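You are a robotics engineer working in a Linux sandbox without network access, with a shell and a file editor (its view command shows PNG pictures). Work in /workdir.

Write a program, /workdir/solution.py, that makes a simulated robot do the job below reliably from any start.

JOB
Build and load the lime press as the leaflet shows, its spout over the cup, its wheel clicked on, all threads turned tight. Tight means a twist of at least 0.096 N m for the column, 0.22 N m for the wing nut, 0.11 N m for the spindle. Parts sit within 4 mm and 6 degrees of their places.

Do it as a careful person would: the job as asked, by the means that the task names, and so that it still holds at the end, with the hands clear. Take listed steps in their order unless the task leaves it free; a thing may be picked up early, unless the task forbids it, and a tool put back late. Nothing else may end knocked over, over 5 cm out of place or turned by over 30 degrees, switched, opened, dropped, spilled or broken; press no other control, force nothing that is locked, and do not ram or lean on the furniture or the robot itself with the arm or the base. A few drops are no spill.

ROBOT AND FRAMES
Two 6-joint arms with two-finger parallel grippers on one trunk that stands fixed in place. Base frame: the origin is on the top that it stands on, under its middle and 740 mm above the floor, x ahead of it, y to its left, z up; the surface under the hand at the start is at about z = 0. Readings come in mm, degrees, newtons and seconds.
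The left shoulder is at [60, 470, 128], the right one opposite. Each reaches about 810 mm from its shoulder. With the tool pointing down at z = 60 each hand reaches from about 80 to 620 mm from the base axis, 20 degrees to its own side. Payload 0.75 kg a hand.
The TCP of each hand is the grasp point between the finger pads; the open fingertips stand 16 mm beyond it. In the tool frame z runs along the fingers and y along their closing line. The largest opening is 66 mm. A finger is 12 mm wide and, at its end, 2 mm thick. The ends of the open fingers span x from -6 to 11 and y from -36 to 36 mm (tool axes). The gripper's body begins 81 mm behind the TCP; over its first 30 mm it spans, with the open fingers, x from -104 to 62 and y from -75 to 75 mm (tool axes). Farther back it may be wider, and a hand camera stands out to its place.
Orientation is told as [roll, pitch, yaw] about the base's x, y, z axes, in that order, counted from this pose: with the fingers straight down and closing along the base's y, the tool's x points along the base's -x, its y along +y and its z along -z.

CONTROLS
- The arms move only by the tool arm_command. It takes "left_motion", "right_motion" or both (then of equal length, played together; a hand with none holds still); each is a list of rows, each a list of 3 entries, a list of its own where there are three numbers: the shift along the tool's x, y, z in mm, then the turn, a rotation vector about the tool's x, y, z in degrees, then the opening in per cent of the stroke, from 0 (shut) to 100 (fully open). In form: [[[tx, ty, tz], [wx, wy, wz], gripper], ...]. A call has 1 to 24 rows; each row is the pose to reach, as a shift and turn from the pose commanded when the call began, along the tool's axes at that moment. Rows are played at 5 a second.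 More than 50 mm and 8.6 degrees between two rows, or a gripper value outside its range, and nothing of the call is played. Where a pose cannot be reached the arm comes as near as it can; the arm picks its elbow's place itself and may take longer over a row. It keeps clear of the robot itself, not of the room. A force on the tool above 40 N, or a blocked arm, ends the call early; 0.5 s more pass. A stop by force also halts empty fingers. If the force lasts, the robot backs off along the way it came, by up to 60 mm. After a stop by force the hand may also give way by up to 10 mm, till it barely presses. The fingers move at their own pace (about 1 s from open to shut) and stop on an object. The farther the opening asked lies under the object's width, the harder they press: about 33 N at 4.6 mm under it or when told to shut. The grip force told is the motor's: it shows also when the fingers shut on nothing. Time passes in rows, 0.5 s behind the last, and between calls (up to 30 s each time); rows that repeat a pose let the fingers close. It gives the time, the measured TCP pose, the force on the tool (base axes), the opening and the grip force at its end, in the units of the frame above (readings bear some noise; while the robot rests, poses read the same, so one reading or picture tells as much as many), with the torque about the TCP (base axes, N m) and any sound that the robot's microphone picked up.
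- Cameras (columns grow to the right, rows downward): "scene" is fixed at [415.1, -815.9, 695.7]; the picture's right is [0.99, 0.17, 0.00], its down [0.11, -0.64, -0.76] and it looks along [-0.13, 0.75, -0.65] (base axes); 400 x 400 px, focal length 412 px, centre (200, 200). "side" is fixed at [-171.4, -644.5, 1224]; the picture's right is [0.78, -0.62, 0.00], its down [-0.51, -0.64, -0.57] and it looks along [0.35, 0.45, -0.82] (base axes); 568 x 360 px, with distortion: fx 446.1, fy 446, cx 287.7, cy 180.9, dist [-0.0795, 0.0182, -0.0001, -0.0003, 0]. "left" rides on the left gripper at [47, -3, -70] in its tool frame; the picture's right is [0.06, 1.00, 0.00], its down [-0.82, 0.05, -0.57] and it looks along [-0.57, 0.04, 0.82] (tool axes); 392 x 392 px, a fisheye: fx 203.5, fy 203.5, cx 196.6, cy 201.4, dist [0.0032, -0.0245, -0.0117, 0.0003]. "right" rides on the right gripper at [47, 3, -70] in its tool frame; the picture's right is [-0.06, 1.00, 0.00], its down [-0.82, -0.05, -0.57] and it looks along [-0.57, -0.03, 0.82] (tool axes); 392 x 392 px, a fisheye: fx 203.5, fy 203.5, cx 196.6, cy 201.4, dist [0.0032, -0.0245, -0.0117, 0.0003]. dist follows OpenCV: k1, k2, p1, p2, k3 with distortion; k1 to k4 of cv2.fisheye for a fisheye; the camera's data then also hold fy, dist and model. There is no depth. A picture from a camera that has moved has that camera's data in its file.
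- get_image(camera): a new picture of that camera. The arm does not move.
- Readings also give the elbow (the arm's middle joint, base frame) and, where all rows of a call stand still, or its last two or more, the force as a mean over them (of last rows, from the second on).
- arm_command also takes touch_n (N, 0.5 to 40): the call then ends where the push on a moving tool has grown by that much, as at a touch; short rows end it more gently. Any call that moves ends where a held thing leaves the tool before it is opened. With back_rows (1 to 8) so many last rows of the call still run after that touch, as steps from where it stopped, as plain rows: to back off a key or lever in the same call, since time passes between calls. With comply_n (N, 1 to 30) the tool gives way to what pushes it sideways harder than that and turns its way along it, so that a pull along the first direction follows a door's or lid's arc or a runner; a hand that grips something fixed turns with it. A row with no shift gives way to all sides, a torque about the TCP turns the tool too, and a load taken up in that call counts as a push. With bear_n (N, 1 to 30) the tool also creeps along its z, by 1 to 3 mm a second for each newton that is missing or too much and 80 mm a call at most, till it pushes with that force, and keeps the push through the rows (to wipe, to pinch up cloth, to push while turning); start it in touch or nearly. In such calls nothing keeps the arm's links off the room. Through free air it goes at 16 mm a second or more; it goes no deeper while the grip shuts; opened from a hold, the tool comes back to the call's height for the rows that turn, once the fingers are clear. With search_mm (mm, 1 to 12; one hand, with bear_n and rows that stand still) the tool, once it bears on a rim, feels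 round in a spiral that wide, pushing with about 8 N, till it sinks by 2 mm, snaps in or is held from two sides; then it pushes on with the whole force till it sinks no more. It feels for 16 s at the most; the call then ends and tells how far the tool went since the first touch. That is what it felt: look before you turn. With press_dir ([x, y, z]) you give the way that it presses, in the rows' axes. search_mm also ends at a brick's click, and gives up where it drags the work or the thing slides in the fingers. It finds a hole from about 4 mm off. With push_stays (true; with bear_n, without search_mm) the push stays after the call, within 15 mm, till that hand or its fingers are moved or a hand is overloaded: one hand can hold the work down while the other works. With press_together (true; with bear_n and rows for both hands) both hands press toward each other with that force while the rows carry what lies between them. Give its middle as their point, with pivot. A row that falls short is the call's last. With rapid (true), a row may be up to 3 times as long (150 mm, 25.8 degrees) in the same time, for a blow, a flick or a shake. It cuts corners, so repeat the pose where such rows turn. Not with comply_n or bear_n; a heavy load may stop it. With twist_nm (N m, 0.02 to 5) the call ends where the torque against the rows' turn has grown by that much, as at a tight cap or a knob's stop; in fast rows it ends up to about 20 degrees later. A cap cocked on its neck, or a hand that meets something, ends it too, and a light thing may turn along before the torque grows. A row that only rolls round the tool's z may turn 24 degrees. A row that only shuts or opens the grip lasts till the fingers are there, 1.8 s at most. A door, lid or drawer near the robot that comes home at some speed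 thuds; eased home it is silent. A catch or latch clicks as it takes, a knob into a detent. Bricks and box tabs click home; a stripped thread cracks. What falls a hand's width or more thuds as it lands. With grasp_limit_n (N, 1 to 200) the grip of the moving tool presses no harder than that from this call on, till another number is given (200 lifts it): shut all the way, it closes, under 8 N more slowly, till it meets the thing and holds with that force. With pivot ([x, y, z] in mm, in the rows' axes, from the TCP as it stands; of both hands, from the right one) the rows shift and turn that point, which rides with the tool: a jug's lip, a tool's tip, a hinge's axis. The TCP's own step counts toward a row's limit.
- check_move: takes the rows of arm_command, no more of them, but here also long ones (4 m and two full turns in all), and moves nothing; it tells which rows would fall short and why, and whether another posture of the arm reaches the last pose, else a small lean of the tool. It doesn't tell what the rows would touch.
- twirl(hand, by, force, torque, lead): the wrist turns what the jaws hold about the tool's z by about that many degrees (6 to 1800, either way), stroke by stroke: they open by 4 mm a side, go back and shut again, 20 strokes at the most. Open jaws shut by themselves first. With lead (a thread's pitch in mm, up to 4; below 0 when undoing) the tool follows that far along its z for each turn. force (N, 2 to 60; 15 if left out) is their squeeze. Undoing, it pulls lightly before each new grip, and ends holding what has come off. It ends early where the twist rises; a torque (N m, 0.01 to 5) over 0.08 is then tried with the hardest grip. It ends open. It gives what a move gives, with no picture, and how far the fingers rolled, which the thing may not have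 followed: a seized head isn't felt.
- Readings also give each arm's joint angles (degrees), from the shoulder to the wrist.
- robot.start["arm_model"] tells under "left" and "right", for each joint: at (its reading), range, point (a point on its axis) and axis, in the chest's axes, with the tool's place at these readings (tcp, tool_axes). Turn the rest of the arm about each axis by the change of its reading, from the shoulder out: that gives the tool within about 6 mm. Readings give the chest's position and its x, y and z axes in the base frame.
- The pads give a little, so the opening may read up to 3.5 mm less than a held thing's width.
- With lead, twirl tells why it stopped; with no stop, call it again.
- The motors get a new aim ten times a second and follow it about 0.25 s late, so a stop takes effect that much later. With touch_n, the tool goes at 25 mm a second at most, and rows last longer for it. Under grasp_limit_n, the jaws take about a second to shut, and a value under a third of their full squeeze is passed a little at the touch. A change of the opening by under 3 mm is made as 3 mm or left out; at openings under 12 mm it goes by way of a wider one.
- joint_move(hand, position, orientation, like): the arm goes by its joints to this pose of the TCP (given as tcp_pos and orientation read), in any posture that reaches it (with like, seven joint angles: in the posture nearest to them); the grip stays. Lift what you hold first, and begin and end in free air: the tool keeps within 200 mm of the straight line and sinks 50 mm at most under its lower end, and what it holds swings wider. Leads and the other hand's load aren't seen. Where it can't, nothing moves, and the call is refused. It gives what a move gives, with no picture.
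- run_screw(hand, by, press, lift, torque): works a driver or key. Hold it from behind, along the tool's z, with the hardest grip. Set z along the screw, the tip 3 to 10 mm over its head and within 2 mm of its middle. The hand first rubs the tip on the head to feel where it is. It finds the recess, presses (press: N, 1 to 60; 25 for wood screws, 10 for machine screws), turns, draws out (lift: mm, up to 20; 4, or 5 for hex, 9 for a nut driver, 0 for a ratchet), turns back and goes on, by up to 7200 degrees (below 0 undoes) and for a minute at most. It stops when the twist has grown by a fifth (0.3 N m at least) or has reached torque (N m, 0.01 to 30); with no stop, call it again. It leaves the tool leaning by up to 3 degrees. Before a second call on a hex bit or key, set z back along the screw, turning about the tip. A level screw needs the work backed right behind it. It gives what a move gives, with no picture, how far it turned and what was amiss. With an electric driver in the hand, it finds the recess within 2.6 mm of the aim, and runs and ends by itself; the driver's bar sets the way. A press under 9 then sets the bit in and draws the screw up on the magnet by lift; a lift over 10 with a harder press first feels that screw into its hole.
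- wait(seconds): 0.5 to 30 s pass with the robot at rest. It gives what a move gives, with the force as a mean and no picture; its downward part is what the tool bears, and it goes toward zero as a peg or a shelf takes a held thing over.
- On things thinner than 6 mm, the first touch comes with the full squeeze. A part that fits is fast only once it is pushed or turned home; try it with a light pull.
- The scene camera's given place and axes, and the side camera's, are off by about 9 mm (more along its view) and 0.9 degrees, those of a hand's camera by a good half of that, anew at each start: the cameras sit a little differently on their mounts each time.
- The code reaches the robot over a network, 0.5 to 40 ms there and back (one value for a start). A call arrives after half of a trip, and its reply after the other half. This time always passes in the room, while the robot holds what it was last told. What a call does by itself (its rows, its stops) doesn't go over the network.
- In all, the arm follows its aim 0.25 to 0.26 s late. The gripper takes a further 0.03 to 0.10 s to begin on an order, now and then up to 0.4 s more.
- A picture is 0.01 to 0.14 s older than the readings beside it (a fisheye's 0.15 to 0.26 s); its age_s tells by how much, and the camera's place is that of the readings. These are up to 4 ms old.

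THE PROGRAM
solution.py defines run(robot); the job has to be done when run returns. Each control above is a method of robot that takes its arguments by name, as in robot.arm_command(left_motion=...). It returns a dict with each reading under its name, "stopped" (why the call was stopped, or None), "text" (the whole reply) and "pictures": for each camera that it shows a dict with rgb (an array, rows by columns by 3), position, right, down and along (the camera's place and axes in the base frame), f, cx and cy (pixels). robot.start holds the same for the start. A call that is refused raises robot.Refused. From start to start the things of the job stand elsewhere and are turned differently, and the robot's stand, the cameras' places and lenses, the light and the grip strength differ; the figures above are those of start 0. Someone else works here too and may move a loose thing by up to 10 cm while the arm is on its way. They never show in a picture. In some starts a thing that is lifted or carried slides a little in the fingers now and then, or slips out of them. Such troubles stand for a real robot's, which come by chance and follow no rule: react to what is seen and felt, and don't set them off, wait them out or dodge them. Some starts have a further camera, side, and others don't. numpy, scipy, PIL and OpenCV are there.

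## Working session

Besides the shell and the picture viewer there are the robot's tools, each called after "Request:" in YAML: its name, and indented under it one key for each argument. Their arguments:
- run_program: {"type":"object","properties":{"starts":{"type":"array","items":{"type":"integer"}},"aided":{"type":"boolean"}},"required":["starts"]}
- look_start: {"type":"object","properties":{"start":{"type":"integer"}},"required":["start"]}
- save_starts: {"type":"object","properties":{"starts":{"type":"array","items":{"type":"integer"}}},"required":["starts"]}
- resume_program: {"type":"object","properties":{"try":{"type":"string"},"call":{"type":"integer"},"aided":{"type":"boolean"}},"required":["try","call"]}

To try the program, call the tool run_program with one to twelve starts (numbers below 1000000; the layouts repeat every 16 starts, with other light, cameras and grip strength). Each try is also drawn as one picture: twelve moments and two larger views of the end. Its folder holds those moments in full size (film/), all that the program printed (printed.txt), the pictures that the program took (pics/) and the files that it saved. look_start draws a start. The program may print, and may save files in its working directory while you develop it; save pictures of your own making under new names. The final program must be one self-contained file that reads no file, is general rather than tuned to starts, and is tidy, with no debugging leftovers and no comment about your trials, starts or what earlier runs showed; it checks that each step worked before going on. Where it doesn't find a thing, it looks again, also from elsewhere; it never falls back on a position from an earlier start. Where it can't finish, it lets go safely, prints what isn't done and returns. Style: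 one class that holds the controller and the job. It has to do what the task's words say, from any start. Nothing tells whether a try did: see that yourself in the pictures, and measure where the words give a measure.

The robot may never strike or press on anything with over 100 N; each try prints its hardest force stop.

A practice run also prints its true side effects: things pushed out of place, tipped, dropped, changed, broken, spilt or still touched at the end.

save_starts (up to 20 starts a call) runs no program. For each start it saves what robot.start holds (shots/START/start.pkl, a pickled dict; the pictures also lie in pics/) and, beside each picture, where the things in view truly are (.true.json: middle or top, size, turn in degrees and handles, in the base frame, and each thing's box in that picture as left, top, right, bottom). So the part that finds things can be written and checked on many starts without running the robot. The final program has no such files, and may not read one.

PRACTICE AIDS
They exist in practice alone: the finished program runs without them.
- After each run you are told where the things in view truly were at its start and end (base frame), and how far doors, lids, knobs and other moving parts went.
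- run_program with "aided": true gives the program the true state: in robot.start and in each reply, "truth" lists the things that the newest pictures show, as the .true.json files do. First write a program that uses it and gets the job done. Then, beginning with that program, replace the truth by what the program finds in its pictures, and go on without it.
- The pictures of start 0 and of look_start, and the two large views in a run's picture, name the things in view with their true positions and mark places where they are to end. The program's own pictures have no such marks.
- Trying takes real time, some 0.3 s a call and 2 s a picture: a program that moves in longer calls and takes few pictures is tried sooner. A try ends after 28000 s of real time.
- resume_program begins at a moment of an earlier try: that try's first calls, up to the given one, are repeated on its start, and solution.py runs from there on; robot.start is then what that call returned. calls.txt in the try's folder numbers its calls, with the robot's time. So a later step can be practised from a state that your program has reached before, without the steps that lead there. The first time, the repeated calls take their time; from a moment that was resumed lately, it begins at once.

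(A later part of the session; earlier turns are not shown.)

```bash
cd /workdir; ls; wc -c src/*
```

```text
__pycache__
build.sh
cal1.pkl
dev.py
dims.py
dims2.py
e1.py
e2.py
e3.py
e4.py
ed.py
ex.py
ex_full.py
ex_up.py
exh.py
exlib.py
fit0.py
kin.py
lint.py
mock.py
mock2.py
mon.sh
nuis.pkl
o1.txt
o2.txt
off.py
pics
runs
shots
show.py
solution.py
src
src_030
src_031
src_033
start0
t1.py
t10.py
t11.py
t12.py
t13.py
t14.py
t15.py
t16.py
t17.py
t18.py
t19.py
t2.py
t20.py
t21.py
t22.py
t23.py
t24.py
t25.py
t26.py
t27.py
t3.py
t30.py
t31.py
t31f.py
t32.py
t33.py
t34.py
t35.py
t4.py
t40.py
t41.py
t42.py
t5.py
t50.py
t51.py
t52.py
t53.py
t54.py
t5b.py
t6.py
t7.py
t8.py
t9.py
truthlib.py
v
vis.py
  5090 src/a_geom.py
 12348 src/b_vision.py
 11964 src/c_parts.py
 20637 src/d_search.py
 13002 src/m_motion.py
  6708 src/n_sight.py
  3081 src/o_stock.py
 25547 src/p_hand.py
 13363 src/q_set.py
 10245 src/r_turn.py
  5813 src/s_job.py
  4105 src/x_dbg.py
    47 src/z_run.py
131950 total
```

```bash
cd /workdir; cat src/a_geom.py src/b_vision.py
```

```text
"""Builds and loads the lime press with two arms, guided by the hand cameras."""
import contextlib
import itertools
from types import SimpleNamespace as Data

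import cv2
import numpy as np
from scipy.spatial import ConvexHull

HANDS = ("left", "right")
OPEN = 66.0
DEBUG = True
X, Y, Z = np.eye(3)


# ---------------------------------------------------------------- poses (4 x 4, mm, degrees)

def unit(v):
    v = np.asarray(v, float)
    return v / (np.linalg.norm(v, axis=-1, keepdims=True) + 1e-12)


def norm(v):
    return float(np.linalg.norm(v))


def turn(vector):
    return cv2.Rodrigues(np.radians(np.asarray(vector, float)))[0]


def turn_vector(rotation):
    return np.degrees(cv2.Rodrigues(np.ascontiguousarray(rotation))[0].ravel())


def turn_onto(a, b):
    """The shortest turn that takes direction a to direction b."""
    axis = np.cross(a, b)
    return turn(unit(axis) * np.degrees(np.arctan2(norm(axis), np.dot(a, b))))


def angle(a, b):
    return float(np.degrees(np.arctan2(norm(np.cross(a, b)), np.dot(a, b))))


def heading(v):
    return float(np.degrees(np.arctan2(v[1], v[0])))


def wrap(degrees, period=360):
    return (degrees + period / 2) % period - period / 2


def pose(position=(0, 0, 0), rotation=np.eye(3)):
    result = np.eye(4)
    result[:3, :3], result[:3, 3] = rotation, position
    return result


def inverse(frame):
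    return pose(-frame[:3, :3].T @ frame[:3, 3], frame[:3, :3].T)


def place(frame, points):
    return np.asarray(points, float) @ frame[:3, :3].T + frame[:3, 3]


def moved(frame, shift):
    return pose(frame[:3, 3] + shift, frame[:3, :3])


def nudged(frame, step):
    """The frame shifted by step[:3] and turned about its origin by step[3:], in outer axes."""
    return pose(frame[:3, 3] + step[:3], turn(step[3:]) @ frame[:3, :3])


def difference(frame, other):
    """The step that nudges other onto frame."""
    return np.r_[frame[:3, 3] - other[:3, 3], turn_vector(frame[:3, :3] @ other[:3, :3].T)]


def swung(frame, centre, vector):
    rotation = turn(vector)
    return pose(centre + rotation @ (frame[:3, 3] - centre), rotation @ frame[:3, :3])


DOWN = np.diag([-1.0, 1.0, -1.0])


def tool_axes(yaw, lean=0.0):
    """Fingers down and closing level; a positive lean points them forward, away from the camera."""
    return turn(Z * yaw) @ turn(-Y * lean) @ DOWN


# ---------------------------------------------------------------- the arms

UPPER_ARM, FOREARM, HAND_LENGTH = np.array([60.0, 0.0, 300.0]), 300.3, 199.8
WRIST_TO_TOOL = np.array([[0.0, 0.0, 1.0], [0.0, 1.0, 0.0], [-1.0, 0.0, 0.0]])
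JOINT_PLAY = np.array([0.27, 0.55, 0.52, 0.2, 0.22, 0.36])
JOINT_LIMITS = np.array([[-170, -98, 24, -120, 18, -168], [170, 66, 172, 120, 121, 168]])


def arm_frames(shoulder, q):
    """Elbow, wrist, joint axes and tool pose for six joint angles (counted as on the right arm)."""
    waist = turn(Z * q[0])
    upper = waist @ turn(Y * q[1])
    fore = upper @ turn(Y * (q[2] - 90))
    rolled = fore @ turn(X * q[3])
    hand = rolled @ turn(Y * q[4])
    elbow = shoulder + upper @ UPPER_ARM
    wrist = elbow + fore[:, 0] * FOREARM
    axes = np.array([Z, waist[:, 1], waist[:, 1], fore[:, 0], rolled[:, 1], hand[:, 0]])
    return elbow, wrist, axes, pose(wrist + hand[:, 0] * HAND_LENGTH, hand @ turn(X * q[5]) @ WRIST_TO_TOOL)


def forward(shoulder, q):
    return arm_frames(shoulder, q)[3]


def joints_for(shoulder, tool):
    """Joint angles for a tool pose; beyond the reach the arm comes out straight."""
    wrist = tool[:3, 3] - HAND_LENGTH * tool[:3, 2] - shoulder
    upper, bend = norm(UPPER_ARM), np.degrees(np.arctan2(UPPER_ARM[0], UPPER_ARM[2]))
    span = np.clip(norm(wrist), 20, upper + FOREARM - 1e-6)
    at_shoulder = np.degrees(np.arccos((upper ** 2 + span ** 2 - FOREARM ** 2) / (2 * upper * span)))
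    at_elbow = np.degrees(np.arccos((upper ** 2 + FOREARM ** 2 - span ** 2) / (2 * upper * FOREARM)))
    q = [heading(wrist), angle(wrist, Z) - at_shoulder - bend, 180 - at_elbow + bend]
    m = (turn(Z * q[0]) @ turn(Y * (q[1] + q[2] - 90))).T @ tool[:3, :3] @ WRIST_TO_TOOL.T
    hand = [np.arctan2(m[1, 0], -m[2, 0]), np.arccos(np.clip(m[0, 0], -1, 1)), np.arctan2(m[0, 1], m[0, 2])]
    return np.r_[q, np.degrees(hand)]


def reach_to_spare(shoulder, tool):
    """How far a pose is from the end of the arm's reach (mm) or of a joint's range (degrees)."""
    q = joints_for(shoulder, tool)
    stretch = 603 - norm(tool[:3, 3] - HAND_LENGTH * tool[:3, 2] - shoulder)
    return min(stretch, np.delete(q - JOINT_LIMITS[0], 2).min(), (JOINT_LIMITS[1] - q).min())


def sag(shoulder, q):
    """How far the command has to lead each joint to carry the arm's own weight."""
    elbow, wrist, axes, tool = arm_frames(shoulder, q)
    hand = place(tool, [-10, 0, -110])

    def lever(joint, pivot, mass):
        return axes[joint] @ np.cross(mass - pivot, -Z) / 300

    return -np.array([0, 0.2 * lever(1, shoulder, elbow) + 0.42 * lever(1, shoulder, hand),
                      0.52 * lever(2, elbow, hand), lever(3, wrist, hand), 0.75 * lever(4, wrist, hand), 0])


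# ---------------------------------------------------------------- solids and their outlines

def circle(radius, z, centre=(0, 0), count=40):
    a = np.linspace(0, 2 * np.pi, count, endpoint=False)
    return np.c_[centre[0] + radius * np.cos(a), centre[1] + radius * np.sin(a), np.full(count, float(z))]


def solid(*corners):
    corners = np.vstack(corners).astype(float)
    faces = np.unique(np.round(ConvexHull(corners).equations, 5), axis=0)
    return Data(corners=corners, centre=corners.mean(0), faces=faces, low=corners.min(0), high=corners.max(0),
                hollow=None)


def cylinder(radius, low, high, centre=(0, 0)):
    count = 40 if radius > 12 else 24
    radius *= 1 + 3.3 / count ** 2
    return solid(circle(radius, low, centre, count), circle(radius, high, centre, count))


def box(xs, ys, zs):
    return solid(list(itertools.product(xs, ys, zs)))


def hull(corners, eye):
    """Those corners that make the outline of a convex solid, in order."""
    rays = unit(corners - eye)
    mean = unit(rays.mean(0))
    for _ in range(20):
        worst = np.argmin(rays @ mean)
        if rays[worst] @ mean > 0.05:
            break
        mean = unit(mean + 0.2 * rays[worst])
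    local = rays @ turn_onto(Z, mean + 1e-6 * X)
    flat = local[:, :2] / np.maximum(local[:, 2:], 0.01)
    return corners[cv2.convexHull(flat.astype(np.float32), returnPoints=False).ravel()]


def line_edges(chain, inside, eye, closed=True, spacing=0.011):
    """Samples along a chain of points, each as (point, point further on, point on the inner side)."""
    chain = np.vstack([chain, chain[:1]]) if closed else np.asarray(chain, float)
    run = np.r_[0, np.cumsum(np.linalg.norm(np.diff(unit(chain - eye), axis=0), axis=1) + 1e-9)]
    count = max(3, int(run[-1] / spacing))
    at = (np.arange(count) + 0.5) * run[-1] / count
    piece = np.searchsorted(run, at) - 1
    along = chain[piece + 1] - chain[piece]
    points = chain[piece] + along * ((at - run[piece]) / (run[piece + 1] - run[piece]))[:, None]
    return np.stack([points, points + 0.3 * unit(along), points + 0.3 * unit(inside - points)], 1)


def hidden(points, eye, body):
    """Whether the solid lies between the eye and each point."""
    start = body.faces[:, :3] @ eye + body.faces[:, 3] + 0.15
    slope = (points - eye) @ body.faces[:, :3].T
    cross = -start / np.where(np.abs(slope) < 1e-9, 1e-9, slope)
    enter = np.where(slope < 0, cross, 0).max(1)
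    leave = np.where(slope >= 0, cross, 1).min(1)
    return enter < leave


def gleam(form, eye, up, spacing=0.011):
    """The edges of the bands in which a round steel shape mirrors what is above it, and so looks grey."""
    pieces = []
    for body in form.solids:
        normal, ray = unit(body.corners * [1, 1, 0]), unit(body.corners - eye)
        facing = (ray * normal).sum(1, keepdims=True)
        lit = body.corners[(facing[:, 0] < 0.1) & ((ray - 2 * facing * normal) @ up > -0.1)]
        lit = lit if len(lit) > 3 else body.corners
        edges = line_edges(hull(lit, eye), lit.mean(0), eye, spacing=spacing)
        for other in form.solids:
            if other is not body:
                edges = edges[~hidden(edges[:, 0], eye, other)]
        pieces.append(edges)
    return np.vstack(pieces)


def outline(form, eye, spacing=0.011):
    """The visible edges of a shape: the outlines of its solids, the rims that face the eye and the floor of its hollow."""
    pieces = []
    for body in form.solids:
        edges = line_edges(hull(body.corners, eye), body.centre, eye, spacing=spacing)
        for other in form.solids:
            if other is not body:
                edges = edges[~hidden(edges[:, 0], eye, other)]
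        pieces.append(edges)
    for rim in form.rims:
        side = 1 if rim[0, 2] > 1 else -1
        if side * (eye[2] - rim[0, 2]) > 0.15 * norm(eye - rim.mean(0)):
            edges = line_edges(rim, rim.mean(0), eye, spacing=spacing)
            for body in form.solids:
                edges = edges[~hidden(edges[:, 0] + Z * 0.1 * side, eye, body)]
            on_outline = np.linalg.norm(edges[:, None, 0] - np.vstack(pieces)[:, 0], axis=2).min(1, initial=99.0)
            pieces.append(edges[on_outline > 0.55 * spacing * norm(eye - rim.mean(0))])
    if form.hollow and eye[2] > form.hollow[2] + 10:
        radius, floor, top = form.hollow
        edges = line_edges(circle(radius, floor), Z * floor, eye, spacing=spacing)
        at_top = edges[:, 0] + (eye - edges[:, 0]) * (top - floor) / (eye[2] - floor)
        pieces.append(edges[np.hypot(*at_top[:, :2].T) < radius - 1.5])
    return np.vstack(pieces)


# ---------------------------------------------------------------- pictures

def to_pixels(lens, points):
    """Pixels of points given in the axes of a fisheye camera."""
    off_axis = np.hypot(points[..., 0], points[..., 1]) + 1e-9
    theta = np.minimum(np.arctan2(off_axis, points[..., 2]), 1.35)
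    k, t = lens.dist, theta * theta
    scale = lens.f * theta * (1 + t * (k[0] + t * (k[1] + t * (k[2] + t * k[3])))) / off_axis
    return points[..., :2] * scale[..., None] + lens.centre


def project(view, points):
    return to_pixels(view.lens, (points - view.camera[:3, 3]) @ view.camera[:3, :3])


def sample(image, pixels, outside=0):
    flat = np.ascontiguousarray(pixels.reshape(-1, 2), np.float32)
    padded = np.zeros((-(-len(flat) // 1024) * 1024 or 1024, 2), np.float32)
    padded[:len(flat)] = flat
    values = cv2.remap(image, padded.reshape(-1, 1024, 2), None, cv2.INTER_LINEAR, borderValue=outside)
    return values.reshape(-1, *image.shape[2:])[:len(flat)].reshape(*pixels.shape[:-1], *image.shape[2:])


def paint(mask, lens, seen_at, solids):
    """Marks where solids appear, given their frame in the camera's axes."""
    for body in solids:
        corners = place(seen_at, body.corners)
        if corners[:, 2].max() > 5:
            rim = line_edges(hull(corners, np.zeros(3)), corners.mean(0), np.zeros(3), spacing=0.03)[:, 0]
            cv2.fillPoly(mask, [np.round(to_pixels(lens, rim) * 8).astype(np.int32)], 1, shift=3)
    return mask


def grown(mask, pixels):
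    return cv2.dilate(mask, cv2.getStructuringElement(cv2.MORPH_ELLIPSE, (2 * pixels + 1,) * 2))


def edge_hits(lens, image, blocked, edges, reach):
    """Looks across each edge sample for the picture's edge: place, outward normal and weight.

    In an image of one channel only a fall from the inside outward counts.
    """
    pixels = to_pixels(lens, edges)
    at, along = pixels[:, 0], unit(pixels[:, 1] - pixels[:, 0])
    normal = along[:, ::-1] * [1, -1]
    normal *= np.where(((pixels[:, 2] - at) * normal).sum(1) > 0, -1, 1)[:, None]
    steps = np.arange(-np.ceil(2 * reach) - 2, np.ceil(2 * reach) + 2.1) / 2
    line = at[:, None] + steps[:, None] * normal[:, None]
    profile = sum(sample(image, line + side * along[:, None]) for side in (-1, 0, 1)) / 3
    fall = profile[:, :-2] - profile[:, 2:]
    fall = np.linalg.norm(fall, axis=2) if fall.ndim == 3 else fall
    steps, rows = steps[1:-1], np.arange(len(at))
    peak = (fall[:, 1:-1] >= fall[:, :-2]) & (fall[:, 1:-1] >= fall[:, 2:])
    best = np.argmax(fall[:, 1:-1] * peak * np.exp(-0.7 * (steps[1:-1] / reach) ** 2), 1) + 1
    left, top, right = fall[rows, best - 1], fall[rows, best], fall[rows, best + 1]
    offset = steps[best] + 0.25 * np.clip((right - left) / (2 * top - left - right + 1e-6), -2, 2)
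    found = at + normal * offset[:, None]
    seen = (sample(blocked, at, 1) == 0)
    weight = np.clip(top - 0.3, 0, 1) * peak[rows, best - 1] * seen * (sample(blocked, found, 1) == 0)
    return found, normal, weight, seen


def fit(sights, frames_of, information, reaches, start=None):
    """Finds the parameters that lay model edges on picture edges, under a prior around zero.

    Each sight has lens, image, blocked and edges(eye); frames_of(x) gives the model's frame in
    the camera's axes for each of them.
    """
    x = np.zeros(len(information)) if start is None else start.copy()
    posterior, support, count = information, 0.0, 0
    for reach in reaches:
        frames = frames_of(x)
        shifted = [frames_of(x + 0.01 * axis) for axis in np.eye(len(x))]
        slopes, gaps, weights, seen = [], [], [], []
        for index, (sight, frame) in enumerate(zip(sights, frames)):
            edges = sight.edges(inverse(frame)[:3, 3])
            found, normal, weight, shown = edge_hits(sight.lens, sight.image, sight.blocked, place(frame, edges), reach)
            points = np.array([place(each[index], edges[:, 0]) for each in [frames] + shifted])
            gap = ((to_pixels(sight.lens, points) - found) * normal).sum(2)
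            slopes.append((gap[1:] - gap[0]).T * 100)
            gaps.append(gap[0]), weights.append(weight), seen.append(shown)
        slope, gap, weight, seen = np.vstack(slopes), np.hstack(gaps), np.hstack(weights), np.hstack(seen)
        step, noise = np.zeros(len(x)), max(0.9, reach / 2.5)
        for scale in np.geomspace(reach, max(0.45, reach / 6), 6):
            trust = weight / (1 + ((gap + slope @ step) / scale) ** 2) ** 1.5 / noise ** 2
            posterior = information + slope.T @ (slope * trust[:, None])
            step = -np.linalg.solve(posterior, slope.T @ (gap * trust) + information @ x)
        x = x + step
        count = int(seen.sum())
        support = float((np.minimum(2 * weight, 1) * (np.abs(gap + slope @ step) < 0.8)).sum() / max(count, 1))
    return Data(x=x, information=posterior, support=support, count=count)


def colour_image(rgb):
    return 6 * np.log(cv2.GaussianBlur(rgb.astype(np.float32), (0, 0), 0.7) + 40)


def edge_field(image):
    """Strength and direction of the edges in an image, the direction as a doubled angle."""
    across, down = (cv2.Sobel(image, -1, *order, scale=0.125) for order in ((1, 0), (0, 1)))
    field = np.dstack([(across ** 2 - down ** 2).sum(2), (2 * across * down).sum(2)])
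    strength = np.linalg.norm(field, axis=2, keepdims=True) + 1e-6
    return cv2.GaussianBlur(field / strength * np.clip(np.sqrt(strength) - 0.15, 0, 0.8), (0, 0), 0.8)


def red_image(rgb):
    r, g, b = cv2.split(cv2.GaussianBlur(rgb.astype(np.float32), (0, 0), 0.7))
    return 9 * (r - 2 * g + b) / (cv2.GaussianBlur(r, (0, 0), 4) + 80)


def grey_image(rgb):
    red, _, blue = cv2.split(np.log(cv2.GaussianBlur(rgb.astype(np.float32), (0, 0), 0.8) + 10))
    return 8 * (blue - red)


def slope_field(image):
    """The direction in which an image of one channel rises, shortened where it barely does."""
    image = cv2.GaussianBlur(image, (0, 0), 1.0)
    field = np.dstack([cv2.Sobel(image, -1, *order, scale=0.125) for order in ((1, 0), (0, 1))])
    return field / np.maximum(np.linalg.norm(field, axis=2, keepdims=True), 0.3)


def dark_image(rgb):
    return -colour_image(rgb.max(2))


FINGER_OUTLINE = np.array([[21, 25.7, -45.8], [8.85, 0.2, 14.2], [-1, 0.1, 14.2], [-23.7, 6.1, -49.8]])


def finger_edges(width):
    pieces = []
    for side in (-1, 1):
        corners = (FINGER_OUTLINE + Y * width / 2) * [1, side, 1]
        inside = np.array([4, side * (width / 2 + 3), -8])
        for first, low, high, count in ((0, 0.25, 0.95, 12), (1, 0.15, 0.85, 4), (2, 0.04, 0.7, 12)):
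            along = corners[first + 1] - corners[first]
            points = corners[first] + np.linspace(low, high, count)[:, None] * along
            pieces.append(np.stack([points, points + 0.3 * unit(along), points + 0.3 * unit(inside - points)], 1))
    return np.vstack(pieces)


def gripper_mask(lens, mount, width, size):
    """Where the gripper itself, or the rim of the lens, fills a hand camera's picture."""
    mask = np.ones(size, np.uint8)
    cv2.circle(mask, tuple(np.round(lens.centre).astype(int).tolist()), int(1.1 * lens.f), 0, -1)
    mask[int(lens.centre[1] + 0.58 * lens.f):] = 1
    mask[:2] = mask[:, :2] = mask[:, -2:] = 1
    for side in (-1, 1):
        corners = (FINGER_OUTLINE + Y * width / 2) * [1, side, 1]
        rim = np.vstack([np.linspace(a, b, 8) for a, b in zip(corners, corners[1:])])
        rim = to_pixels(lens, place(inverse(mount), rim))
        far = lens.centre[0] + side * size[1]
        rim = np.vstack([[[far, rim[2, 1] - 12], rim[2] + [side * 25, -8]], rim[2:], [[far, size[0] * 2]]])
        cv2.fillPoly(mask, [np.round(rim).astype(np.int32)], 1)
    return mask
```

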